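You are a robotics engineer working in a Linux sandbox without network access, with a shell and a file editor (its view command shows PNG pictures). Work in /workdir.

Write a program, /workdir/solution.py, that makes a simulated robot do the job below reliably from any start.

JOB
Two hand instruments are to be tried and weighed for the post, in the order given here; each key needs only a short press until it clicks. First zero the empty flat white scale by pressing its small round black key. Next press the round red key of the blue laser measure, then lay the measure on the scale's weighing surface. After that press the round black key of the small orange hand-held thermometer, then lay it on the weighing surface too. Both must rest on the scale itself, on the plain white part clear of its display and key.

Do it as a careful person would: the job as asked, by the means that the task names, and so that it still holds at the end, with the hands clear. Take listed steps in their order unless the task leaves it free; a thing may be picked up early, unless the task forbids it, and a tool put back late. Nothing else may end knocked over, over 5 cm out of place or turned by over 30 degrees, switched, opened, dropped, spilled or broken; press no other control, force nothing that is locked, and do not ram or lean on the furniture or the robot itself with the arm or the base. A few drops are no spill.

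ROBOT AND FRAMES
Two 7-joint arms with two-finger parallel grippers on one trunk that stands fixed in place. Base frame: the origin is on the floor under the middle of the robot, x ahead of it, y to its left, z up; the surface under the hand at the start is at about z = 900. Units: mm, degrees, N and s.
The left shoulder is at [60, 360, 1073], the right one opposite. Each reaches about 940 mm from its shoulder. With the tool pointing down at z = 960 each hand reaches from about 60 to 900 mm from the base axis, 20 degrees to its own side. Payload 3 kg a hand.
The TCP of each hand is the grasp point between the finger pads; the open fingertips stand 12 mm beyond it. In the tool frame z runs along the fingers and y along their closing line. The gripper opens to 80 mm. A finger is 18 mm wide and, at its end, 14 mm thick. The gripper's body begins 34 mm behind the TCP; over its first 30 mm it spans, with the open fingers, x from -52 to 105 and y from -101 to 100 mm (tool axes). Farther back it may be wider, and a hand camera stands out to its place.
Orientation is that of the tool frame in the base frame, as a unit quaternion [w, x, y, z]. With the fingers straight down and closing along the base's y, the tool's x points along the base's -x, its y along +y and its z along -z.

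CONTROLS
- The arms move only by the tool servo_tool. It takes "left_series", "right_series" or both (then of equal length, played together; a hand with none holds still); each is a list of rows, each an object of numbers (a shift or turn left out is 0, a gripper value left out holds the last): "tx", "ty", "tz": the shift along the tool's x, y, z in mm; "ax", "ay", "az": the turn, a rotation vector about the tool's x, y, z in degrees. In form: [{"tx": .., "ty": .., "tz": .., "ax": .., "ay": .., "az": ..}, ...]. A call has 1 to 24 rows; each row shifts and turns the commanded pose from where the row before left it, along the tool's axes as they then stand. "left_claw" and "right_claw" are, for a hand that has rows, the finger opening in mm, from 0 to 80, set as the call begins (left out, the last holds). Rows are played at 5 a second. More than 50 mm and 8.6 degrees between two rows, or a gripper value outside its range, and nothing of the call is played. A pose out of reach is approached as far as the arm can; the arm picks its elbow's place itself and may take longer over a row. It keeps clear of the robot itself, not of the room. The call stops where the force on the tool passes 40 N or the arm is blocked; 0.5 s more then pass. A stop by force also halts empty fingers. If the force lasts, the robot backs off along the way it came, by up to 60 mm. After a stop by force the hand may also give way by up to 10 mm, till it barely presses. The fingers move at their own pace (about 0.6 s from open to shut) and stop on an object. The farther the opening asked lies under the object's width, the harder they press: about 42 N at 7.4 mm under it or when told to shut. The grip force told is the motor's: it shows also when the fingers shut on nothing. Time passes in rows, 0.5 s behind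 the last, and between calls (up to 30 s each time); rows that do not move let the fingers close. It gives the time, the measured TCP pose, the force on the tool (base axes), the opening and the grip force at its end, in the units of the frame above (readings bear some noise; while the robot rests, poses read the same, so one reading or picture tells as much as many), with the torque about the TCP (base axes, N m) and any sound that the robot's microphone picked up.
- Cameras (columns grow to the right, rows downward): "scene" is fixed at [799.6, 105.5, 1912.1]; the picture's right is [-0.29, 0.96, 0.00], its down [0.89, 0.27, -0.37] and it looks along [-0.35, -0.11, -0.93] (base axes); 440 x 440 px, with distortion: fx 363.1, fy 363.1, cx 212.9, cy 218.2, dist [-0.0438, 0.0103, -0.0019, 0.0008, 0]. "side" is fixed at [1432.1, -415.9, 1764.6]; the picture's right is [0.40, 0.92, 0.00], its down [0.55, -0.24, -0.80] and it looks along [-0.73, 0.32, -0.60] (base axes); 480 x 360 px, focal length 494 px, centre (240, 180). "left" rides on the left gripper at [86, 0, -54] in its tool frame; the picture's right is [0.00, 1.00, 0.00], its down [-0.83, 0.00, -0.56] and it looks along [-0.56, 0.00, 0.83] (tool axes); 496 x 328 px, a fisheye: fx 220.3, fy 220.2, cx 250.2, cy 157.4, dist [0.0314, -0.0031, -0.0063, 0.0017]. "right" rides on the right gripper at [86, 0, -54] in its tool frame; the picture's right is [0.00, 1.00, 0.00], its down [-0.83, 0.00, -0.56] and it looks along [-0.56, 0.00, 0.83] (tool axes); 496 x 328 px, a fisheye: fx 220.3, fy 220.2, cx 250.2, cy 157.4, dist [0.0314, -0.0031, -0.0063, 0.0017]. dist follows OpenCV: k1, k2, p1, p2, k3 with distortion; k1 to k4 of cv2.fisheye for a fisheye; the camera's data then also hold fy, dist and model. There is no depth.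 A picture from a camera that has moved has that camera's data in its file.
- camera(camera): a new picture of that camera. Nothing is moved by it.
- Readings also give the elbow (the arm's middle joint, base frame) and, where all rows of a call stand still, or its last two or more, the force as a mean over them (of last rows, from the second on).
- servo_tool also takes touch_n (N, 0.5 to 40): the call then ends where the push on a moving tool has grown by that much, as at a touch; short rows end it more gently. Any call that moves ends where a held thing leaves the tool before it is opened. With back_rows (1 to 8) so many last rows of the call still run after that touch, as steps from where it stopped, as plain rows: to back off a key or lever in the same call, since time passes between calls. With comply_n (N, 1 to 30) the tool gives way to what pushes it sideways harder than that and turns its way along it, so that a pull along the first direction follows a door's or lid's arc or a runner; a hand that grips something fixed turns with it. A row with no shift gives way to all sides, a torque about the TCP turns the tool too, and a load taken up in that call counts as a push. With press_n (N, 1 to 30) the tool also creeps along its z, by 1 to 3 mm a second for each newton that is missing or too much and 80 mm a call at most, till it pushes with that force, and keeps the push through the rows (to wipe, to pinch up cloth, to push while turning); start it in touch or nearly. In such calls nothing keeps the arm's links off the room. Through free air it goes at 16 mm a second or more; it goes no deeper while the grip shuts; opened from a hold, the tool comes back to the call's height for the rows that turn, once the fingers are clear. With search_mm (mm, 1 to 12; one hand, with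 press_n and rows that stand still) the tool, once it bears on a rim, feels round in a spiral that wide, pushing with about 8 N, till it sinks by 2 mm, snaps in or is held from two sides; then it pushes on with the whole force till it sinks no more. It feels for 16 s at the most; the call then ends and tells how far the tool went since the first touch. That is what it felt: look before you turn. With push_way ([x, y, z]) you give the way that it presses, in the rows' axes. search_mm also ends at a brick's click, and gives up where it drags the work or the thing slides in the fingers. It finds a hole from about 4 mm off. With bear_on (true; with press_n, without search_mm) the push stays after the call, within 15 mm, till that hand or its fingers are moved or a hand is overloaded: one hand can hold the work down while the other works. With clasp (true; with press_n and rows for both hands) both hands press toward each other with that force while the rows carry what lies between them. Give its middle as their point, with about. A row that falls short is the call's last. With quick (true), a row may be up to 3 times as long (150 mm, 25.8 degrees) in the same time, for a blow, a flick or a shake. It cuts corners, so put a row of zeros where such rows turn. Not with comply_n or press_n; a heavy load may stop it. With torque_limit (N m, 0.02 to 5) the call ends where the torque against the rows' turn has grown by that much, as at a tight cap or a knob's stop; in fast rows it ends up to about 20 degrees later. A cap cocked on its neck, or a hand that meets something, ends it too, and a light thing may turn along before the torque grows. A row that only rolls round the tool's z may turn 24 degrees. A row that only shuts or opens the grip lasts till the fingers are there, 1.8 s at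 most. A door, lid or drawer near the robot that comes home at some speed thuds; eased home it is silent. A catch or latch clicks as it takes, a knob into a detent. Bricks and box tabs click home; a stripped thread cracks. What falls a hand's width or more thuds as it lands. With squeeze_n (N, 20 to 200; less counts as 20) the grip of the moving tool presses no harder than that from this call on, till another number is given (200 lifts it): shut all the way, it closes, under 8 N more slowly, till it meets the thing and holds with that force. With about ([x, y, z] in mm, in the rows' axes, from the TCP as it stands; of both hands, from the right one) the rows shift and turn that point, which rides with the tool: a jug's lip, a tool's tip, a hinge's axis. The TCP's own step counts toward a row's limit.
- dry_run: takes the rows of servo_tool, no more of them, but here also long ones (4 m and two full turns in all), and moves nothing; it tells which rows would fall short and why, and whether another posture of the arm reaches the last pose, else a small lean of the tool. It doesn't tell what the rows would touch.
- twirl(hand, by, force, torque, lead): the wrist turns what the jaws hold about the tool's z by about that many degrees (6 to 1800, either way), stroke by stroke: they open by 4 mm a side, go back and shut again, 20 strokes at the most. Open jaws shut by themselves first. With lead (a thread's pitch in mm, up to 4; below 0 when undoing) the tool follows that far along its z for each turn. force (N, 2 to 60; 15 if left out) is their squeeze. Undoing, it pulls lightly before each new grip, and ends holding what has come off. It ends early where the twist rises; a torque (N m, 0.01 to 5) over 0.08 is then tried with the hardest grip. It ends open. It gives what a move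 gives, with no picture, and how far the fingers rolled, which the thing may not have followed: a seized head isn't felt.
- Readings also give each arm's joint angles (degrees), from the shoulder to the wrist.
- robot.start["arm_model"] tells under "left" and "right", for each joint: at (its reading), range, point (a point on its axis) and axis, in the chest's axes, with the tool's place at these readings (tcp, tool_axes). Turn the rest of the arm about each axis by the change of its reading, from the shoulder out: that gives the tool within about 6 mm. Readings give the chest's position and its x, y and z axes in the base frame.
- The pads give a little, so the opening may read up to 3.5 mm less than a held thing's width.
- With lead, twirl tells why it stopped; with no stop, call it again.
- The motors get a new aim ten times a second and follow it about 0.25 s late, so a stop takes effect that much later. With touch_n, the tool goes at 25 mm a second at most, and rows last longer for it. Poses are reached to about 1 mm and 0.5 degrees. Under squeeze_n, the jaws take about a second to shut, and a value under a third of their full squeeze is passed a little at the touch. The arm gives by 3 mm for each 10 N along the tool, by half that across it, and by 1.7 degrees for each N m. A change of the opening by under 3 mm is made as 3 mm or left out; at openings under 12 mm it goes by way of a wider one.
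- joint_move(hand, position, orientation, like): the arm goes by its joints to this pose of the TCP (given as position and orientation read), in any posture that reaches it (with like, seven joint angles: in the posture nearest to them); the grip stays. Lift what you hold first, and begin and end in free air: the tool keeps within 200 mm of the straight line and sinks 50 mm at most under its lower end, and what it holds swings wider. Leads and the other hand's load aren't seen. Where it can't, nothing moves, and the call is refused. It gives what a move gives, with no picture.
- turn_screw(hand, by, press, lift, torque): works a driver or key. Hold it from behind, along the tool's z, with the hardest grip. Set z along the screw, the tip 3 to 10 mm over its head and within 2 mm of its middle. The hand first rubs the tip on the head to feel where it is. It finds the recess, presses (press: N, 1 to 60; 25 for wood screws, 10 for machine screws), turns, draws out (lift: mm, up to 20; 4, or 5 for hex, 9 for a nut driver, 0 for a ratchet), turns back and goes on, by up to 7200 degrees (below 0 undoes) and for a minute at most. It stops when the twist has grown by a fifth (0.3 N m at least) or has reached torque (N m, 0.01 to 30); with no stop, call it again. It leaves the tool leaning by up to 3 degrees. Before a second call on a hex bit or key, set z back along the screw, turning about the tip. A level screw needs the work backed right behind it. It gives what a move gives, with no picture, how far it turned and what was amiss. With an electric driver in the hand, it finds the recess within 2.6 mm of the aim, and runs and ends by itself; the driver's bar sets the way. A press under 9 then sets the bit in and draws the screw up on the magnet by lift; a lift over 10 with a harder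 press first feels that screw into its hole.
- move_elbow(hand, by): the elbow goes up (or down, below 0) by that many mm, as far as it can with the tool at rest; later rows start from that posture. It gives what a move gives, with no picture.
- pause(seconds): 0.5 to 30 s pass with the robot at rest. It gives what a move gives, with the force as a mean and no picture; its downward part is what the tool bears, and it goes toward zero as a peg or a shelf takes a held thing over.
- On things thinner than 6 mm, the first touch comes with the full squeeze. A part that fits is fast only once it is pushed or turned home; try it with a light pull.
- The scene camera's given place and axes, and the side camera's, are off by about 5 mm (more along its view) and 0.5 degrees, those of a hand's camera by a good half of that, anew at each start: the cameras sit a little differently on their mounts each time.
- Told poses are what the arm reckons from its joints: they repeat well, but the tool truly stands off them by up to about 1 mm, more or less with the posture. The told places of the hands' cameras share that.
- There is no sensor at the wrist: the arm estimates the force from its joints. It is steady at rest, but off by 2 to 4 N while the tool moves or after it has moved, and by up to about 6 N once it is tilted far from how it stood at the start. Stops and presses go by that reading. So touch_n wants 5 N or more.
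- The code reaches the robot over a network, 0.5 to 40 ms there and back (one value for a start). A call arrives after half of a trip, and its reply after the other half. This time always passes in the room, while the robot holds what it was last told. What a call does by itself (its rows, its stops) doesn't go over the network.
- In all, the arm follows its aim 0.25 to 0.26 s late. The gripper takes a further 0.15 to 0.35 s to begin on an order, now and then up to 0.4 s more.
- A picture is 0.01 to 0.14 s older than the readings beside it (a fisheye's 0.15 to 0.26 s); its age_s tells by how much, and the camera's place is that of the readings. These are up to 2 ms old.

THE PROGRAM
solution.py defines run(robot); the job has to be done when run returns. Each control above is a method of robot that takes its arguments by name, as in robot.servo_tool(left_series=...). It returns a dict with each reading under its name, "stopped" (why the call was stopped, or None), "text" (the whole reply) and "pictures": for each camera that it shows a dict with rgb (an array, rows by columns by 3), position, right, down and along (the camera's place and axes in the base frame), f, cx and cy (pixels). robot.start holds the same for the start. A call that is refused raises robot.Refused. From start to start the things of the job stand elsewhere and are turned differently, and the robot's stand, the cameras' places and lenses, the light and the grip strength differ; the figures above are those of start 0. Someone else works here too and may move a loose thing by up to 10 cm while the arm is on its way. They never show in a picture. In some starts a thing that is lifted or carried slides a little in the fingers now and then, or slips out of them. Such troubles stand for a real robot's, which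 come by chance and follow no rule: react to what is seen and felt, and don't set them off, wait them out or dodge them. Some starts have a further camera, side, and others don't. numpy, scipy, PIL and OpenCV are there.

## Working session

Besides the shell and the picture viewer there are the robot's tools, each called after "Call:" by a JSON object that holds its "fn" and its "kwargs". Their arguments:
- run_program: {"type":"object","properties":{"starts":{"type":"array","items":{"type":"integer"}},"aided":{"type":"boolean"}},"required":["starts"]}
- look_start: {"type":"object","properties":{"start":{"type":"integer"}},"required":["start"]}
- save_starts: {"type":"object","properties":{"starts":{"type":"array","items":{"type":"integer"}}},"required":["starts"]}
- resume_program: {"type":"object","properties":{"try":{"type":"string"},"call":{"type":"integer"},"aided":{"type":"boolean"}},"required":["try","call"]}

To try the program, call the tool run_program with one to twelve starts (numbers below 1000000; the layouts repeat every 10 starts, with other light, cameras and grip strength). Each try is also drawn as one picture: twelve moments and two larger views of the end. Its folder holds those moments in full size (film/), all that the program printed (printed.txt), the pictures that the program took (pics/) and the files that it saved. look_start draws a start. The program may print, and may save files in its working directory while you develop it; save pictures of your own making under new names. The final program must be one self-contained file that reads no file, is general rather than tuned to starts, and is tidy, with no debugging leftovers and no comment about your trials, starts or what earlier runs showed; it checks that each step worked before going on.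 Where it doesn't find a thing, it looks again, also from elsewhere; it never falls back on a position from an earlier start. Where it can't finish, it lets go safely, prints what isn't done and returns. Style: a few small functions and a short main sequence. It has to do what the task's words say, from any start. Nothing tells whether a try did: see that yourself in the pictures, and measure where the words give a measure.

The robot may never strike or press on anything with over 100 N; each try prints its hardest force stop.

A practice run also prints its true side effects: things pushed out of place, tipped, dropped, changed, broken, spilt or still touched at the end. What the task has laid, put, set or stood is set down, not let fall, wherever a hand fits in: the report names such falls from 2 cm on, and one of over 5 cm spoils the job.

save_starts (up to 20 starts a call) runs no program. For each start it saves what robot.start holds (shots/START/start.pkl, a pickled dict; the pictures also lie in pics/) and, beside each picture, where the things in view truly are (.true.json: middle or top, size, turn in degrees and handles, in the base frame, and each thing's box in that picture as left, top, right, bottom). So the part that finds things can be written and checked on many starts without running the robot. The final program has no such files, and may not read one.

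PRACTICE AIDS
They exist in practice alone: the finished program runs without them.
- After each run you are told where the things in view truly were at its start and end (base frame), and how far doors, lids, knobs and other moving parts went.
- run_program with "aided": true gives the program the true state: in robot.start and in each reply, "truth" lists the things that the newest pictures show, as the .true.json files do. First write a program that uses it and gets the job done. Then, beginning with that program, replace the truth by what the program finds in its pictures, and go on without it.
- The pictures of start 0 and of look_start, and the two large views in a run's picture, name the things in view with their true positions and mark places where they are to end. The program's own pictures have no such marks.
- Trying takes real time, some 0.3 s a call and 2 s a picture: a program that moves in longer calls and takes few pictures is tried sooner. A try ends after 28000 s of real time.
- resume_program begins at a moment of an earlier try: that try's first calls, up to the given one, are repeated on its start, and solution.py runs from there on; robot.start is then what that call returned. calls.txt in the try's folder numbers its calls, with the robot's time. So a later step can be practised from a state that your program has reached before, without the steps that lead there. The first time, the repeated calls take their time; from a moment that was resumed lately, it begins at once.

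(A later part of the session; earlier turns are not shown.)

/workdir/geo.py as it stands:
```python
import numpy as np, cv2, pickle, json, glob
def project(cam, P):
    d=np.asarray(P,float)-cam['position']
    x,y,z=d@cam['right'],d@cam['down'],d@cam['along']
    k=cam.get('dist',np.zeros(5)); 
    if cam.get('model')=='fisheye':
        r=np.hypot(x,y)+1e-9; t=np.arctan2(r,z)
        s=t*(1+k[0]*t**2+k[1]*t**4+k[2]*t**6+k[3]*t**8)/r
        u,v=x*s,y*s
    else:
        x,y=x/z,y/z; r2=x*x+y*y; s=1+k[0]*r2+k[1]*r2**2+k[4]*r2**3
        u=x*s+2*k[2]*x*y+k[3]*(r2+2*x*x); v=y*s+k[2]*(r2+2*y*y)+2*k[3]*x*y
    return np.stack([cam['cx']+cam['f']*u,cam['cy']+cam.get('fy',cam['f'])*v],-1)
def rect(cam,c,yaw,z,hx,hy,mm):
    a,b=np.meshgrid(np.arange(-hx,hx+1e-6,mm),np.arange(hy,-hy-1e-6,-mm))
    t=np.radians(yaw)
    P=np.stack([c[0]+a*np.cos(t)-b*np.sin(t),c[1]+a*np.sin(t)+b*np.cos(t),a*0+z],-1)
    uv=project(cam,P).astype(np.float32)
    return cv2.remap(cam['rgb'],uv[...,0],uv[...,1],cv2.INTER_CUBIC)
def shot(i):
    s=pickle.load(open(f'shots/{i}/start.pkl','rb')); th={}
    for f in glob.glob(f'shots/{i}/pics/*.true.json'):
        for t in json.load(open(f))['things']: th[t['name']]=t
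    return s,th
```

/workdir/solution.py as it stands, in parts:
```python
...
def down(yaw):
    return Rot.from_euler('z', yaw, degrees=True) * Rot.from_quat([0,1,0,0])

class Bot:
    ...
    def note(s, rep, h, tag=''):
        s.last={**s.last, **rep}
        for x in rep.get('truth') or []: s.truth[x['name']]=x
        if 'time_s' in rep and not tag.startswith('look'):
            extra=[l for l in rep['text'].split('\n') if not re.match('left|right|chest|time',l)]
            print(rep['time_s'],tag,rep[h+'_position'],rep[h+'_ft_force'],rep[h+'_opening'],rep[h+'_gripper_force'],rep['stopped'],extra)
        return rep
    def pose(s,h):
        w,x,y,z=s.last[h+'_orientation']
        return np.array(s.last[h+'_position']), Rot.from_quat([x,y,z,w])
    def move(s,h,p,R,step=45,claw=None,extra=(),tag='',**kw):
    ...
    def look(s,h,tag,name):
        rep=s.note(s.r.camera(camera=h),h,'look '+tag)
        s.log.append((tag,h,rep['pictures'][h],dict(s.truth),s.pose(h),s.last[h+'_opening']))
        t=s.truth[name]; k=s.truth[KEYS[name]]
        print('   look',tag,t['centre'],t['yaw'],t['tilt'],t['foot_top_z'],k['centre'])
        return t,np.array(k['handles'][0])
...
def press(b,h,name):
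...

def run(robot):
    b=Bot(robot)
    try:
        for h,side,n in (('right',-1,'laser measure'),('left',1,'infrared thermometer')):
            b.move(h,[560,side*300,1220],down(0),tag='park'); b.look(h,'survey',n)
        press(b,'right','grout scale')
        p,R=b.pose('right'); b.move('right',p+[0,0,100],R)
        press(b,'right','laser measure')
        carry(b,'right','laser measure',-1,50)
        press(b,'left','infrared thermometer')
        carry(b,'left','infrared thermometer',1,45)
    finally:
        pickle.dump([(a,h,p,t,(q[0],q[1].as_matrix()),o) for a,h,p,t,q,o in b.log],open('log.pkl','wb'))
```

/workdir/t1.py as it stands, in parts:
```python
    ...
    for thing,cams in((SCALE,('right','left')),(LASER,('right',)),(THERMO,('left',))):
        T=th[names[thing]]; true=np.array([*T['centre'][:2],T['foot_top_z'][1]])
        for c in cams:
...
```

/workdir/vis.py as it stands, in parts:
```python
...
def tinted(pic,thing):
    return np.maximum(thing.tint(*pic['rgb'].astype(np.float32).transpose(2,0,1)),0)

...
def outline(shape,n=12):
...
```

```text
truly, at the end (base frame, mm): grout scale tare button middle [524.0, -105.0, 919.0], slid to -0.0 (shut 0.0, open 2.0); laser measure key middle [616.0, -92.0, 950.0], slid to -0.0 (shut 0.0, open 3.0); laser measure middle [628.0, -92.0, 932.0], turned -90.0 degrees; grout scale pan top [628.0, -50.0, 918.0], turned -90.0 degrees; thermometer key middle [609.0, -8.0, 954.0], slid to -0.0 (shut 0.0, open 3.0); infrared thermometer middle [629.0, -8.0, 934.0], turned -90.0 degrees; first batten screw middle [785.0, 260.0, 956.0], slid to 0.0 (shut 0.0, open 29.0); second batten screw middle [785.0, 180.0, 956.0], slid to 0.0 (shut 0.0, open 29.0); moisture meter switch middle [792.0, -397.0, 932.0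], slid to 0.0 (shut 0.0, open 12.0); fixing batten middle [785.0, 180.0, 920.0], turned -90.0 degrees; grout scale middle [610.0, -50.0, 909.0], turned -90.0 degrees; pipe detector switch middle [785.0, -488.0, 938.0], slid to 0.0 (shut 0.0, open 12.0); moisture meter middle [827.0, -401.0, 913.0], turned -96.0 degrees; pinned back panel middle [815.0, 470.0, 916.0], turned -90.0 degrees; pipe detector middle [830.0, -485.0, 916.0], turned -87.0 degrees
truly, parts that move: grout scale tare button slides from 0 (shut) to 2 (open) mm: -0 at the start, -0 to -0 on the way, -0 at the end; laser measure key slides from 0 (shut) to 3 (open) mm: -0 at the start, -0 to -0 on the way, -0 at the end; thermometer key slides from 0 (shut) to 3 (open) mm: -0 at the start, -0 to -0 on the way, -0 at the end; moisture meter switch slides from 0 (shut) to 12 (open) mm: 0 at the start, 0 to 0 on the way, 0 at the end; pipe detector switch slides from 0 (shut) to 12 (open) mm: 0 at the start, 0 to 0 on the way, 0 at the end; second batten screw slides from 0 (shut) to 29 (open) mm: 0 at the start, 0 to 0 on the way, 0 at the end; third batten screw slides from 0 (shut) to 29 (open) mm: 0 at the start, 0 to 0 on the way, 0 at the end; first batten screw slides from 0 (shut) to 29 (open) mm: 0 at the start, 0 to 0 on the way, 0 at the end
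950.0]
58.1 above [583.5, 326.8, 1068.5] [1.4, -1.3, 0.2] 0.0 28.2 None []
   look infrared thermometer key 130 [596.0, 343.0, 916.0] -38.0 0 [900.0, 933.0] [584.0, 327.0, 936.0]
59.0 above [584.9, 326.2, 987.8] [-1.3, -1.7, 0.6] 0.0 27.9 None []
   look infrared thermometer key 50 [596.0, 343.0, 916.0] -38.0 0 [900.0, 933.0] [584.0, 327.0, 936.0]
59.8 near [583.3, 327.5, 960.8] [0.5, -1.6, -0.1] 0.0 28.3 None []
64.3 press [584.2, 327.2, 967.3] [0.9, -0.9, -0.3] 0.0 28.2 None ['a touch in row 15; it went on from row 19', 'heard: click']
65.5 pregrip [596.0, 343.6, 1003.5] [0.6, 0.1, -0.3] 63.2 0.1 None []
   look infrared thermometer pregrip [596.0, 343.0, 916.0] -38.0 0 [900.0, 933.0] [584.0, 327.0, 936.0]
66.5 pregrip2 [596.0, 342.6, 951.2] [-2.7, -1.3, -0.6] 63.2 0.1 None []
68.8 down [596.1, 342.8, 917.4] [-0.7, -0.8, 0.9] 63.2 0.0 None []
70.8 grip [595.8, 342.3, 917.6] [-1.3, -1.1, -0.6] 45.0 35.9 None []
   look infrared thermometer gripped [596.0, 342.0, 917.0] -38.0 0 [900.0, 934.0] [584.0, 327.0, 936.0]
72.3 lifted [595.9, 343.4, 961.0] [-1.6, -1.2, -1.9] 45.0 36.0 None []
   look infrared thermometer lifted [596.0, 344.0, 960.0] -38.0 0 [944.0, 977.0] [584.0, 328.0, 979.0]
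75.6 beside [629.5, 101.9, 959.0] [-0.7, -1.0, -0.7] 45.0 36.0 None []
   look infrared thermometer beside [630.0, 101.0, 958.0] -90.0 1 [941.0, 976.0] [610.0, 101.0, 977.0]
77.3 over [627.1, -7.9, 952.2] [-1.7, -1.3, -0.7] 45.0 36.3 None []
   look infrared thermometer over [627.0, -8.0, 952.0] -90.0 1 [935.0, 969.0] [607.0, -8.0, 971.0]
81.1 lower [629.2, -7.9, 935.3] [-3.3, -0.4, -0.1] 45.0 35.8 stopped in row 16 (left hand): the force on the tool changed by as much as was asked; the commanded pose now lies on the row's line, as far along as the tool got ["stopped in row 16 (left hand): the force on the tool changed by as much as was asked; the commanded pose now lies on the row's line, as far along as the tool got"]
   look infrared thermometer down [630.0, -8.0, 935.0] -90.0 0 [918.0, 951.0] [610.0, -8.0, 954.0]
83.0 open [629.1, -7.9, 935.3] [-3.5, -0.2, -0.1] 55.1 0.0 None []
84.3 up [628.6, -7.6, 984.6] [0.2, -0.9, 1.9] 55.1 0.0 None []
85.5 up [589.1, -8.3, 1095.7] [-0.1, 0.7, 0.4] 79.9 0.0 None []
   look infrared thermometer left high [629.0, -8.0, 934.0] -90.0 0 [918.0, 951.0] [609.0, -8.0, 954.0]
87.6 away [560.0, 299.8, 1220.6] [0.3, -3.4, -0.3] 79.9 0.2 None []
   look infrared thermometer parked [629.0, -8.0, 934.0] -90.0 0 [918.0, 951.0] [609.0, -8.0, 954.0]

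start 10: the program ran to its end; ended at 83 s after 75 calls; force stops 0; side effects: none; picture: runs/003_start10/film.png
truly, at the start (base frame, mm): grout scale tare button middle [524.0, -105.0, 919.0], slid to -0.0 (shut 0.0, open 2.0); laser measure key middle [556.0, -342.0, 932.0], slid to -0.0 (shut 0.0, open 3.0); laser measure middle [567.0, -336.0, 914.0], turned -61.0 degrees; grout scale pan top [628.0, -50.0, 918.0], turned -90.0 degrees; thermometer key middle [587.0, 372.0, 936.0], slid to -0.0 (shut 0.0, open 3.0); infrared thermometer middle [573.0, 358.0, 916.0], turned 137.0 degrees; grout scale middle [610.0, -50.0, 909.0], turned -90.0 degrees; first batten screw middle [785.0, 260.0, 956.0], slid to 0.0 (shut 0.0, open 29.0); second batten screw middle [785.0, 180.0, 956.0], slid to 0.0 (shut 0.0, open 29.0); fixing batten middle [785.0, 180.0, 920.0], turned -90.0 degrees; moisture meter switch middle [792.0, -397.0, 932.0], slid to 0.0 (shut 0.0, open 12.0); third batten screw middle [785.0, 100.0, 956.0], slid to 0.0 (shut 0.0, open 29.0); moisture meter middle [827.0, -401.0, 913.0], turned -96.0 degrees; marked side panel middle [835.0, -115.0, 909.0], turned -90.0 degrees; pipe detector switch middle [785.0, -488.0, 938.0], slid to 0.0 (shut 0.0, open 12.0); pinned back panel middle [815.0, 470.0, 916.0], turned -90.0 degrees
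truly, at the end (base frame, mm): grout scale tare button middle [524.0, -105.0, 919.0], slid to -0.0 (shut 0.0, open 2.0); laser measure key middle [618.0, -91.0, 950.0], slid to -0.0 (shut 0.0, open 3.0); laser measure middle [630.0, -91.0, 932.0], turned -90.0 degrees; grout scale pan top [628.0, -50.0, 918.0], turned -90.0 degrees; thermometer key middle [648.0, -9.0, 954.0], slid to -0.0 (shut 0.0, open 3.0); infrared thermometer middle [628.0, -9.0, 934.0], turned 90.0 degrees; first batten screw middle [785.0, 260.0, 956.0], slid to 0.0 (shut 0.0, open 29.0); second batten screw middle [785.0, 180.0, 956.0], slid to 0.0 (shut 0.0, open 29.0); moisture meter switch middle [792.0, -397.0, 932.0], slid to 0.0 (shut 0.0, open 12.0); fixing batten middle [785.0, 180.0, 920.0], turned -90.0 degrees; grout scale middle [610.0, -50.0, 909.0], turned -90.0 degrees; third batten screw middle [785.0, 100.0, 956.0], slid to 0.0 (shut 0.0, open 29.0); pipe detector switch middle [785.0, -488.0, 938.0], slid to 0.0 (shut 0.0, open 12.0); moisture meter middle [827.0, -401.0, 913.0], turned -96.0 degrees; pinned back panel middle [815.0, 470.0, 916.0], turned -90.0 degrees; pipe detector middle [830.0, -485.0, 916.0], turned -87.0 degrees
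truly, parts that move: grout scale tare button slides from 0 (shut) to 2 (open) mm: -0 at the start, -0 to -0 on the way, -0 at the end; laser measure key slides from 0 (shut) to 3 (open) mm: -0 at the start, -0 to -0 on the way, -0 at the end; thermometer key slides from 0 (shut) to 3 (open) mm: -0 at the start, -0 to -0 on the way, -0 at the end; first batten screw slides from 0 (shut) to 29 (open) mm: 0 at the start, 0 to 0 on the way, 0 at the end; second batten screw slides from 0 (shut) to 29 (open) mm: 0 at the start, 0 to 0 on the way, 0 at the end; moisture meter switch slides from 0 (shut) to 12 (open) mm: 0 at the start, 0 to 0 on the way, 0 at the end; third batten screw slides from 0 (shut) to 29 (open) mm: 0 at the start, 0 to 0 on the way, 0 at the end; pipe detector switch slides from 0 (shut) to 12 (open) mm: 0 at the start, 0 to 0 on the way, 0 at the end
 -91.0, 950.0]
54.5 above [586.8, 372.0, 1067.6] [0.1, -1.6, 1.4] 0.0 34.2 None []
   look infrared thermometer key 130 [573.0, 358.0, 916.0] 137.0 0 [900.0, 933.0] [587.0, 372.0, 936.0]
55.4 above [587.3, 372.0, 988.5] [0.0, -2.1, 1.2] 0.0 33.6 None []
   look infrared thermometer key 50 [573.0, 358.0, 916.0] 137.0 0 [900.0, 933.0] [587.0, 372.0, 936.0]
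56.1 near [586.8, 372.2, 959.6] [0.0, -0.9, 1.8] 0.0 33.8 None []
60.7 press [586.1, 372.2, 967.0] [-0.2, -1.2, 0.8] 0.0 34.0 None ['a touch in row 15; it went on from row 18', 'heard: click']
61.9 pregrip [573.6, 357.9, 1003.0] [-0.5, -2.3, 1.4] 63.2 0.1 None []
   look infrared thermometer pregrip [573.0, 358.0, 916.0] 137.0 0 [900.0, 933.0] [587.0, 372.0, 936.0]
62.8 pregrip2 [573.0, 358.0, 950.8] [-0.9, -1.0, 0.8] 63.2 0.0 None []
65.1 down [572.5, 358.3, 918.2] [-0.4, -1.3, 1.6] 63.2 0.2 None []
66.6 grip [573.3, 357.6, 918.2] [-1.3, -1.4, 0.6] 45.0 44.0 None []
   look infrared thermometer gripped [574.0, 357.0, 917.0] 137.0 0 [900.0, 933.0] [588.0, 372.0, 936.0]
68.1 lifted [572.9, 357.6, 960.1] [0.0, -0.8, -0.8] 45.0 43.5 None []
   look infrared thermometer lifted [574.0, 357.0, 959.0] 137.0 0 [942.0, 975.0] [587.0, 372.0, 978.0]
71.4 beside [628.8, 102.5, 961.0] [-0.4, -1.3, -0.7] 45.0 44.3 None []
   look infrared thermometer beside [629.0, 102.0, 959.0] 90.0 1 [942.0, 976.0] [649.0, 102.0, 978.0]
73.1 over [627.3, -8.2, 951.9] [-0.9, -1.0, -0.4] 45.0 44.4 None []
   look infrared thermometer over [628.0, -9.0, 950.0] 90.0 0 [933.0, 967.0] [648.0, -9.0, 969.0]
76.4 lower [628.6, -8.8, 936.2] [-0.5, -2.9, 0.1] 45.0 43.5 stopped in row 14 (left hand): the force on the tool changed by as much as was asked; the commanded pose now lies on the row's line, as far along as the tool got ["stopped in row 14 (left hand): the force on the tool changed by as much as was asked; the commanded pose now lies on the row's line, as far along as the tool got"]
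   look infrared thermometer down [629.0, -9.0, 935.0] 90.0 0 [918.0, 951.0] [649.0, -9.0, 954.0]
78.2 open [627.6, -8.4, 936.5] [-0.1, -2.4, 0.8] 55.0 0.0 None []
79.5 up [629.3, -8.2, 986.1] [-0.4, -2.0, 1.4] 55.0 0.0 None []
80.6 up [588.2, -9.3, 1095.0] [-0.5, -0.7, -0.3] 80.0 0.0 None []
   look infrared thermometer left high [628.0, -9.0, 934.0] 90.0 0 [918.0, 951.0] [648.0, -9.0, 954.0]
82.7 away [560.7, 300.6, 1220.5] [-0.2, -2.2, 0.3] 80.0 0.0 None []
   look infrared thermometer parked [628.0, -9.0, 934.0] 90.0 0 [918.0, 951.0] [648.0, -9.0, 954.0]
```

```bash
cd /workdir; for i in 5 9 10; do echo "--- $i"; grep -A22 -m1 "laser measure gripped" runs/003_start$i/printed.txt | cut -c1-210 | sed 's/laser measure //; s/None \[\]//' | head -14; done; echo; grep -B1 -A1 "thermometer key 130" runs/003_start7/printed.txt | cut -c1-150; grep -h " press " runs/003_start*/printed.txt | grep -vc click;  grep -h " press " runs/003_start*/printed.txt | awk '{printf "%s %s; ", $5, $16}'
```

```text
--- 5
   look gripped [644.0, -190.0, 915.0] 16.0 0 [900.0, 929.0] [647.0, -201.0, 932.0]
29.9 lifted [644.0, -188.8, 960.3] [0.6, -0.6, -1.5] 50.0 27.0 
   look lifted [644.0, -189.0, 957.0] 16.0 0 [942.0, 971.0] [648.0, -201.0, 974.0]
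32.9 beside [678.6, -152.5, 959.2] [0.1, 0.0, 0.5] 17.3 0.1 stopped in row 10 (right hand): the held thing left the tool; the commanded pose is now the measured one ['stopped in row 10 (right hand): the held th
   look beside [674.0, -140.0, 914.0] 88.0 0 [900.0, 929.0] [686.0, -140.0, 932.0]
35.0 open [678.1, -152.5, 959.2] [0.5, 0.0, 1.1] 59.9 0.0 
36.4 up [679.0, -153.2, 1009.1] [0.0, 0.2, -0.2] 59.9 0.1 
37.5 up [639.2, -152.1, 1118.9] [-0.2, 0.2, 0.0] 79.9 0.0 
   look left high [674.0, -140.0, 914.0] 88.0 0 [900.0, 929.0] [686.0, -140.0, 932.0]
38.7 pregrip [672.9, -139.9, 1000.0] [-0.3, 0.0, 1.4] 67.8 0.0 
   look pregrip [674.0, -140.0, 914.0] 88.0 0 [900.0, 929.0] [686.0, -140.0, 932.0]
39.6 pregrip2 [674.7, -140.2, 946.9] [0.2, 0.5, 0.5] 67.8 0.1 
41.8 down [673.5, -140.5, 917.4] [0.8, 1.3, 1.6] 67.8 0.1 
43.3 grip [674.5, -139.3, 917.8] [0.3, -0.3, 0.9] 50.2 26.7 
--- 9
   look gripped [622.0, -339.0, 915.0] -171.0 0 [900.0, 929.0] [620.0, -327.0, 932.0]
28.9 lifted [622.7, -339.7, 959.9] [-1.3, 2.1, 0.5] 50.0 36.3 
   look lifted [623.0, -340.0, 957.0] -171.0 0 [942.0, 971.0] [621.0, -329.0, 974.0]
30.6 beside [625.5, -259.5, 959.6] [-1.6, 0.7, 1.1] 25.7 0.1 stopped in row 7 (right hand): the held thing left the tool; the commanded pose is now the measured one ['stopped in row 7 (right hand): the held thi
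   look beside [633.0, -280.0, 914.0] -124.0 0 [900.0, 929.0] [623.0, -273.0, 932.0]
32.9 open [625.5, -259.3, 959.7] [-1.7, 0.5, 0.9] 59.9 0.0 
34.2 up [625.2, -259.4, 1009.9] [-0.9, 1.1, 1.4] 59.9 0.1 
35.8 up [586.1, -258.8, 1119.4] [-1.1, 1.0, 2.0] 79.9 0.0 
   look left high [633.0, -280.0, 914.0] -124.0 0 [900.0, 929.0] [623.0, -273.0, 932.0]
37.1 pregrip [632.9, -281.1, 999.0] [0.1, 0.8, 1.6] 67.9 0.1 
   look pregrip [633.0, -280.0, 914.0] -124.0 0 [900.0, 929.0] [623.0, -273.0, 932.0]
38.0 pregrip2 [633.2, -280.1, 946.9] [-0.8, 2.7, 2.2] 67.9 0.1 
40.1 down [633.0, -279.9, 918.4] [-1.1, 0.7, 0.7] 67.9 0.1 
41.6 grip [632.9, -280.5, 917.5] [-0.3, 1.0, 0.7] 50.0 36.3 
--- 10
   look gripped [567.0, -336.0, 915.0] -61.0 0 [900.0, 929.0] [557.0, -342.0, 932.0]
26.8 lifted [567.0, -336.1, 960.0] [-2.0, -0.2, 0.4] 38.6 0.1 stopped in row 5 (right hand): the held thing left the tool; the commanded pose is now the measured one ['stopped in row 5 (right hand): the held th
   look lifted [566.0, -342.0, 914.0] -43.0 0 [900.0, 929.0] [558.0, -351.0, 932.0]
29.1 open [566.9, -336.1, 959.9] [-2.0, -0.3, 0.5] 59.6 0.0 
30.4 up [566.8, -336.2, 1009.7] [-1.3, -0.3, -0.4] 59.6 0.2 
31.5 up [527.7, -335.9, 1120.4] [-0.2, 0.4, -0.2] 79.6 0.1 
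   look left high [566.0, -342.0, 914.0] -43.0 0 [900.0, 929.0] [558.0, -351.0, 932.0]
32.6 pregrip [565.1, -342.1, 998.9] [-0.1, 0.9, 0.0] 67.6 0.2 
   look pregrip [566.0, -342.0, 914.0] -43.0 0 [900.0, 929.0] [558.0, -351.0, 932.0]
33.6 pregrip2 [566.0, -342.0, 946.9] [0.3, -0.4, 0.1] 67.6 0.0 
35.7 down [566.5, -342.0, 917.7] [-1.0, -0.6, 1.0] 67.6 0.1 
37.7 grip [565.5, -341.6, 918.6] [-3.1, -0.6, 7.2] 50.0 44.5 
   look gripped [566.0, -342.0, 915.0] -43.0 0 [900.0, 929.0] [558.0, -350.0, 932.0]
39.2 lifted [566.1, -341.9, 959.7] [-1.0, 0.2, -1.6] 50.0 44.2 

43.4 above [786.1, 318.2, 1069.4] [0.0, -0.3, -0.7] 0.0 23.1 None []
   look infrared thermometer key 130 [775.0, 302.0, 916.0] 146.0 0 [900.0, 933.0] [786.0, 319.0, 936.0]
44.4 above [785.9, 319.2, 987.6] [-0.7, 0.3, 0.3] 0.0 22.7 None []
0
950.2] 15;; 963.0] 15;; 967.4] 14;; 950.4] 13;; 963.0] 17;; 967.0] 15;; 950.5] 15;; 962.5] 15;; 967.6] 15;; 950.8] 14;; 963.2] 15;; 967.3] 14;; 951.2] 14;; 963.1] 16;; 966.5] 16;; 949.8] 15;; 963.7] 15;; 966.9] 15;; 950.5] 14;; 962.9] 15;; 956.8] 18;; 950.5] 15;; 963.1] 15;; 966.7] 14;; 950.1] 14;; 962.7] 16;; 966.6] 16;; 950.6] 15;; 963.3] 15;; 967.3] 15;; 
```

```bash
cd /workdir; cat > calib.py <<'E'
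# bundle adjustment of the face models with one camera error per start and hand
from geo import *; import vis; from vis import *
from scipy.sparse import lil_matrix
import dataclasses
np.set_printoptions(precision=2,suppress=True,linewidth=200)
names={'grout scale':SCALE,'laser measure':LASER,'infrared thermometer':THERMO}
def edges(thing,n=12):
    P,N,part=[],[],[]
    for k,(shape,sign,z) in enumerate(((thing.face,1,0),(thing.display,-1,0),(thing.key,-1,thing.key_rise*.6))):
        a,b=outline(shape,n); P.append(np.c_[a,np.full(len(a),z)]); N.append(np.c_[b*sign,np.zeros(len(a))]); part+=[k]*len(a)
    return np.vstack(P),np.vstack(N),np.array(part)
obs=[]
for i in range(1,11):
    for tag,h,pic,t,q,o in pickle.load(open(f'runs/003_start{i}/log.pkl','rb')):
        for n,thing in names.items():
            if n=='grout scale':
                if not(tag.startswith(n) or 'left high' in tag or tag=='survey'): continue
            elif not (tag.startswith(n) and 'parked' not in tag): continue
            T=t[n]
            if T['tilt']>0: continue
            p=np.array([*T['centre'][:2],T['foot_top_z'][1]]); R=Rotation.from_euler('z',T['yaw'],degrees=True)
            p2,R2,ql,*_=fit(pic,thing,p,R,stiff=(0,0,.05,1,1,0))
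            image=tinted(pic,thing); P,N,part=edges(thing)
            uv=project(pic,R2.apply(P)+p2); tang=project(pic,R2.apply(P+np.cross([0,0,1],N))+p2)-uv
            nn=np.c_[tang[:,1],-tang[:,0]]; nn/=np.linalg.norm(nn,axis=1)[:,None]
            dn=((project(pic,R2.apply(P+N)+p2)-uv)*nn).sum(1); nn*=np.sign(dn)[:,None]; ppm=np.abs(dn)
            s=np.linspace(-1,1,61)*np.maximum(3*ppm,2.5)[:,None]
            def at(o):
                w=(uv[:,None]+nn[:,None]*o[...,None]).astype(np.float32); return cv2.remap(image,w[...,0],w[...,1],cv2.INTER_CUBIC)
            g=at(s-1)-at(s+1); j=g.argmax(1); I=np.arange(len(j))
            ok=(g[I,j]>10)&(j>0)&(j<60)&((uv[:,1]<208)|(o>30))&(uv[:,1]>4)&(uv[:,1]<295)
            if ok.sum()>20: obs.append(dict(cam=(i,h),n=n,pic={k:v for k,v in pic.items() if k!='rgb'},p=p,R=R,Rt=q[1],tg=uv+nn*s[I,j][:,None],nn=nn,ok=ok,tag=tag))
cams=sorted({o['cam'] for o in obs}); NM=list(names)
print(len(obs))
def model(n,m):
    t=names[n]; f,d,k=t.face,t.display,t.key
    return dataclasses.replace(t,face=(0,m[0],f[2]+m[1],f[3]+m[2],f[4]),display=(d[0],d[1]+m[3],d[2]+m[4],d[3]+m[5],0),key=(k[0]+m[6],k[1]+m[7],k[2]+m[8],k[2]+m[8],(k[2]+m[8])/2),key_rise=t.key_rise+m[9]/.6)
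def res(x):
    M={n:edges(model(n,x[11*a:11*a+11]))[0]+[0,0,x[11*a+10]] for a,n in enumerate(NM)}
    out=[]
    for k,o in enumerate(obs):
        c=x[33+6*cams.index(o['cam']):][:6]; e=x[33+6*len(cams)+4*k:][:4]
        pic=dict(o['pic']); D=Rotation.from_rotvec(o['Rt']@c[3:],degrees=True).as_matrix()
        pic['position']=pic['position']+o['Rt']@c[:3]
        for a in('right','down','along'): pic[a]=D@pic[a]
        W=(Rotation.from_euler('z',e[3],degrees=True)*o['R']).apply(M[o['n']])+o['p']+e[:3]
        out.append(np.r_[((project(pic,W)-o['tg'])*o['nn']).sum(1)[o['ok']],e*2])
    return np.concatenate(out+[x[:33]*.05])
nx=33+6*len(cams)+4*len(obs); r0=res(np.zeros(nx)); S=lil_matrix((len(r0),nx),dtype=int); r=0
for k,o in enumerate(obs):
    m=o['ok'].sum()+4; a=NM.index(o['n']); c=33+6*cams.index(o['cam']); e=33+6*len(cams)+4*k
    S[r:r+m,11*a:11*a+11]=1; S[r:r+m,c:c+6]=1; S[r:r+m,e:e+4]=1; r+=m
S[r:,:33]=np.eye(33,dtype=int)
sol=least_squares(res,np.zeros(nx),jac_sparsity=S,loss='soft_l1',f_scale=.5,max_nfev=40,x_scale='jac')
x=sol.x; print('median px',np.median(np.abs(sol.fun)))
for a,n in enumerate(NM):
    t=model(n,x[11*a:11*a+11]); print(n,np.array(t.face),np.array(t.display),np.array(t.key),'keyz',round(t.key_rise*.6,2),'dz',round(x[11*a+10],2))
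C=x[33:33+6*len(cams)].reshape(-1,6)
for c,v in zip(cams,C): print(c,v)
print(C.mean(0),C.std(0)); print(x[33+6*len(cams):].reshape(-1,4).std(0))
pickle.dump(dict(zip(cams,C)),open('camerr.pkl','wb'))
E
time python3 calib.py
```

```text
245
median px 0.30002577633235594
grout scale [  0.    -0.54 169.8  219.37  20.  ] [  0.   -86.13  60.22  23.77   0.  ] [ 55.2  -85.98  18.08  18.08   9.04] keyz 0.84 dz -0.6
laser measure [  0.     0.24  38.95 106.8    2.  ] [ 0.   27.87 35.87 22.11  0.  ] [  0.08 -12.27  20.35  20.35  10.18] keyz 2.49 dz 0.15
infrared thermometer [  0.    -0.28  34.35 120.38   2.  ] [ 0.   28.63 32.5  22.89  0.  ] [  0.08 -20.79  17.69  17.69   8.84] keyz 3.03 dz 0.21
(1, 'left') [-0.24  0.06 -0.21 -0.03 -0.17 -0.27]
(1, 'right') [-3.44 -0.51  3.06  0.01 -0.3   0.47]
(2, 'left') [-4.11 -1.08  4.3  -0.27  0.13 -0.24]
(2, 'right') [ 0.56  0.38  1.57 -0.38 -0.1  -0.34]
(3, 'left') [-1.4   0.65 -2.44 -0.15  0.1  -0.39]
(3, 'right') [-0.74 -0.    0.17 -0.15  0.59 -0.28]
(4, 'left') [-4.35 -0.89  1.04 -0.03 -0.2   0.17]
(4, 'right') [ 0.28  0.38 -5.06 -0.19  0.21 -0.39]
(5, 'left') [ 2.84  0.75 -7.96  0.17 -0.07  0.18]
(5, 'right') [ 0.73 -0.55  0.64 -0.11  0.01 -0.12]
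(6, 'left') [-0.43 -0.28  0.25  0.01 -0.01  0.03]
(6, 'right') [-1.02 -1.77  0.36 -0.05 -0.17  0.16]
(7, 'left') [-1.81 -0.02  2.13  0.1   0.04  0.01]
(7, 'right') [-2.51 -0.68 -1.3  -0.08 -0.25  0.09]
(8, 'left') [ 0.62  0.35 -0.97 -0.05 -0.58 -0.4 ]
(8, 'right') [-0.52 -1.16 -0.77 -0.1   0.09  0.16]
(9, 'left') [-1.74 -0.01  0.1   0.11  0.05  0.35]
(9, 'right') [-1.94  3.12 -0.77 -0.09  0.15 -0.32]
(10, 'left') [-0.32  1.96 -3.09  0.15 -0.3  -0.11]
(10, 'right') [-2.37 -1.25  3.23  0.06 -0.02  0.24]
[-1.1  -0.03 -0.29 -0.05 -0.04 -0.05] [1.72 1.1  2.77 0.13 0.24 0.26]
[1.3  1.2  1.28 0.35]
real	0m25.404s
user	0m29.643s
sys	0m0.288s
```

```bash
cd /workdir; python3 - <<'E'
from geo import *
np.set_printoptions(precision=0,suppress=True,linewidth=200)
for i in range(1,11):
    s=[]
    for tag,h,pic,t,q,o in pickle.load(open(f'runs/003_start{i}/log.pkl','rb')):
        if tag.split()[-1] in('gripped','lifted','beside','over','down') and tag.startswith('laser'):
            T=t['laser measure']; s.append(f"{tag.split()[-1][0]}{(q[1].T@(np.array(T['centre'])-q[0])).round().astype(int).tolist()}t{T['tilt']}".replace(' ',''))
    print(i,' '.join(s))
E
grep -h "laser measure key" runs/003_start5/printed.txt | cut -c1-120; grep -h "left the tool" runs/003_start5/printed.txt | cut -c 140-
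```

```text
1 g[0,-1,3]t0 l[-1,-1,3]t0 b[0,-1,3]t1 o[0,-1,3]t0 d[0,-1,3]t0
2 g[0,-1,3]t0 l[0,-1,3]t0 b[1,0,3]t1 o[0,0,3]t1 d[0,-1,2]t0
3 g[0,0,3]t0 l[0,0,3]t0 b[0,0,3]t0 o[0,0,4]t0 d[0,0,3]t0
4 g[1,0,3]t0 l[1,0,3]t1 b[1,0,3]t0 o[2,0,3]t1 d[2,0,3]t0
5 g[-1,0,3]t0 l[0,0,3]t0 b[4,12,45]t0 g[-1,0,3]t0 l[0,0,3]t0 b[0,0,3]t1 o[0,0,4]t1 d[0,0,3]t0
6 g[0,-1,3]t0 l[0,0,3]t0 b[0,0,3]t0 o[0,0,4]t0 d[0,0,3]t0
7 g[0,0,3]t0 l[0,0,3]t0 b[0,0,3]t0 o[1,0,3]t1 d[0,-1,3]t0
8 g[-1,0,3]t0 l[-1,-1,3]t1 b[-1,1,3]t0 o[-2,0,4]t0 d[-1,0,3]t0
9 g[0,0,3]t0 l[0,0,3]t0 b[-18,-13,46]t0 g[0,0,2]t0 l[-1,0,3]t0 b[0,0,3]t0 o[-1,0,3]t0 d[0,0,3]t0
10 g[0,0,3]t0 l[4,-5,46]t0 g[0,-1,4]t0 l[-1,-1,5]t0 b[-1,-1,4]t1 o[-1,0,4]t0 d[-1,0,4]t0
   look laser measure key 130 [602.0, -262.0, 914.0] 17.0 0 [900.0, 929.0] [606.0, -274.0, 932.0]
   look laser measure key 50 [621.0, -229.0, 914.0] 17.0 0 [900.0, 929.0] [624.0, -241.0, 932.0]
   look laser measure key 50 [644.0, -189.0, 914.0] 16.0 0 [900.0, 929.0] [647.0, -201.0, 932.0]
   look laser measure key 50 [644.0, -189.0, 914.0] 16.0 0 [900.0, 929.0] [647.0, -201.0, 932.0]
e is now the measured one ['stopped in row 10 (right hand): the held thing left the tool; the commanded pose is now the measured one']
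```

```bash
cd /workdir; cp solution.py aided1.py; python3 - <<'E'
s=open('aided1.py').read()
s=s[:s.index('def run(robot)')]
s=s.replace("        print('   look'","        0 and print('   look'").replace("if 'time_s' in rep and not tag.startswith('look'):","if tag.startswith('!'):").replace("re.match('left|right|chest|time',l)]","re.match('left|right|chest|time',l) or 'allow' in l]").replace(",rep['stopped'],extra)",",[e[:150] for e in extra])")
s+='''
def run(robot):
    b=Bot(robot)
    try:
        b.move('left',[560,300,1220],down(0),tag='!park')
        for n in range(2):
            press(b,'right','laser measure')
            p,R=b.pose('right'); b.move('right',p+[0,0,40],R,claw=80); b.look('right','after %d'%n,'laser measure')
        b.move('right',[666,0,1050],down(90),claw=0,tag='!yaw90')
        b.move('right',[666,-105,1000],down(90))
        b.move('right',[666,-105,922],down(90),step=10)
        b.move('right',[666,-82,922],down(90),step=1,touch_n=14,tag='!push')
        b.move('right',[666,-115,1050],down(90)); b.look('right','pushed','grout scale'); print(b.truth['grout scale'])
        b.move('right',[780,-450,1060],down(135),tag='!far')
        b.move('right',[1000,-450,1060],down(135),tag='!too far')
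        b.move('right',[600,-450,1060],down(100),tag='!back')
        b.move('right',[560,-120,1060],down(-55),tag='!-55')
    finally:
        pickle.dump([(a,h,p,t,(q[0],q[1].as_matrix()),o) for a,h,p,t,q,o in b.log],open('log.pkl','wb'))
'''
open('solution.py','w').write(s)
E
```

```text
(no output)
```

Call:
{"fn": "run_program", "kwargs": {"starts": [1], "aided": true}}

```text
start 1: the program ran to its end; ended at 44 s after 27 calls; force stops 0; side effects: none; picture: runs/004_start1/film.png
truly, at the start (base frame, mm): grout scale tare button middle [574.0, -55.0, 919.0], slid to -0.0 (shut 0.0, open 2.0); laser measure key middle [603.0, -260.0, 932.0], slid to -0.0 (shut 0.0, open 3.0); laser measure middle [592.0, -255.0, 914.0], turned 64.0 degrees; grout scale pan top [678.0, 0.0, 918.0], turned -90.0 degrees; thermometer key middle [626.0, 370.0, 936.0], slid to -0.0 (shut 0.0, open 3.0); infrared thermometer middle [643.0, 359.0, 916.0], turned -122.0 degrees; first batten screw middle [835.0, 310.0, 956.0], slid to 0.0 (shut 0.0, open 29.0); second batten screw middle [835.0, 230.0, 956.0], slid to 0.0 (shut 0.0, open 29.0); fixing batten middle [835.0, 230.0, 920.0], turned -90.0 degrees; grout scale middle [660.0, 0.0, 909.0], turned -90.0 degrees; moisture meter switch middle [842.0, -347.0, 932.0], slid to 0.0 (shut 0.0, open 12.0); pipe detector switch middle [835.0, -438.0, 938.0], slid to 0.0 (shut 0.0, open 12.0); moisture meter middle [877.0, -351.0, 913.0], turned -96.0 degrees
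truly, at the end (base frame, mm): grout scale tare button middle [574.0, -46.0, 919.0], slid to -0.0 (shut 0.0, open 2.0); laser measure key middle [603.0, -260.0, 932.0], slid to -0.0 (shut 0.0, open 3.0); laser measure middle [592.0, -255.0, 914.0], turned 64.0 degrees; grout scale pan top [678.0, 10.0, 918.0], turned -90.0 degrees; thermometer key middle [626.0, 370.0, 936.0], slid to -0.0 (shut 0.0, open 3.0); infrared thermometer middle [643.0, 359.0, 916.0], turned -122.0 degrees; grout scale middle [660.0, 10.0, 909.0], turned -90.0 degrees; marked side panel middle [885.0, -65.0, 909.0], turned -90.0 degrees; first batten screw middle [835.0, 310.0, 956.0], slid to 0.0 (shut 0.0, open 29.0); moisture meter switch middle [842.0, -347.0, 932.0], slid to 0.0 (shut 0.0, open 12.0); moisture meter middle [877.0, -351.0, 913.0], turned -96.0 degrees; fixing batten middle [835.0, 230.0, 920.0], turned -90.0 degrees; pipe detector switch middle [835.0, -438.0, 938.0], slid to 0.0 (shut 0.0, open 12.0)
truly, parts that move: grout scale tare button slides from 0 (shut) to 2 (open) mm: -0 at the start, -0 to -0 on the way, -0 at the end; laser measure key slides from 0 (shut) to 3 (open) mm: -0 at the start, -0 to -0 on the way, -0 at the end; thermometer key slides from 0 (shut) to 3 (open) mm: -0 at the start, -0 to -0 on the way, -0 at the end; first batten screw slides from 0 (shut) to 29 (open) mm: 0 at the start, 0 to 0 on the way, 0 at the end; second batten screw slides from 0 (shut) to 29 (open) mm: 0 at the start, 0 to 0 on the way, 0 at the end; moisture meter switch slides from 0 (shut) to 12 (open) mm: 0 at the start, 0 to 0 on the way, 0 at the end; pipe detector switch slides from 0 (shut) to 12 (open) mm: 0 at the start, 0 to 0 on the way, 0 at the end;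 fitting bench right drawer slides from 0 (shut) to 310 (open) mm: 0 at the start, 0 to 0 on the way, 0 at the end
1.1 !park [559.3, 300.8, 1220.5] [-0.5, -0.1, -1.5] 79.9 0.2 ["left joints allow a turn about the tool's z of: [220.0, -110.0]"]
22.6 !yaw90 [666.1, 0.9, 1049.5] [-1.5, -1.6, -0.4] 0.0 27.9 ["right joints allow a turn about the tool's z of: [180.0, -170.0]"]
31.1 !push [666.2, -83.1, 923.4] [-1.8, -5.5, 2.8] 0.0 27.9 ["right joints allow a turn about the tool's z of: [190.0, -170.0]"]
{'name': 'grout scale', 'centre': [660.0, 10.0, 909.0], 'size': [170.0, 220.0, 18.0], 'yaw': -90.0, 'tilt': 0, 'foot_top_z': [900.0, 918.0]}
34.4 !far [779.5, -450.2, 1061.9] [-1.0, 0.8, 0.4] 0.0 28.2 ["right joints allow a turn about the tool's z of: [270.0, -80.0]"]
36.1 !too far [835.1, -450.1, 1061.0] [0.1, 0.0, 0.9] 0.0 27.9 ["right joints allow a turn about the tool's z of: [260.0, -70.0]"]
39.0 !back [600.9, -450.0, 1060.0] [-1.4, 0.3, 0.0] 0.0 28.6 ["right joints allow a turn about the tool's z of: [220.0, -100.0]"]
44.3 !-55 [558.7, -120.0, 1059.0] [-0.7, -0.8, 0.8] 0.0 27.9 ["right joints allow a turn about the tool's z of: [30.0, -290.0]"]
```

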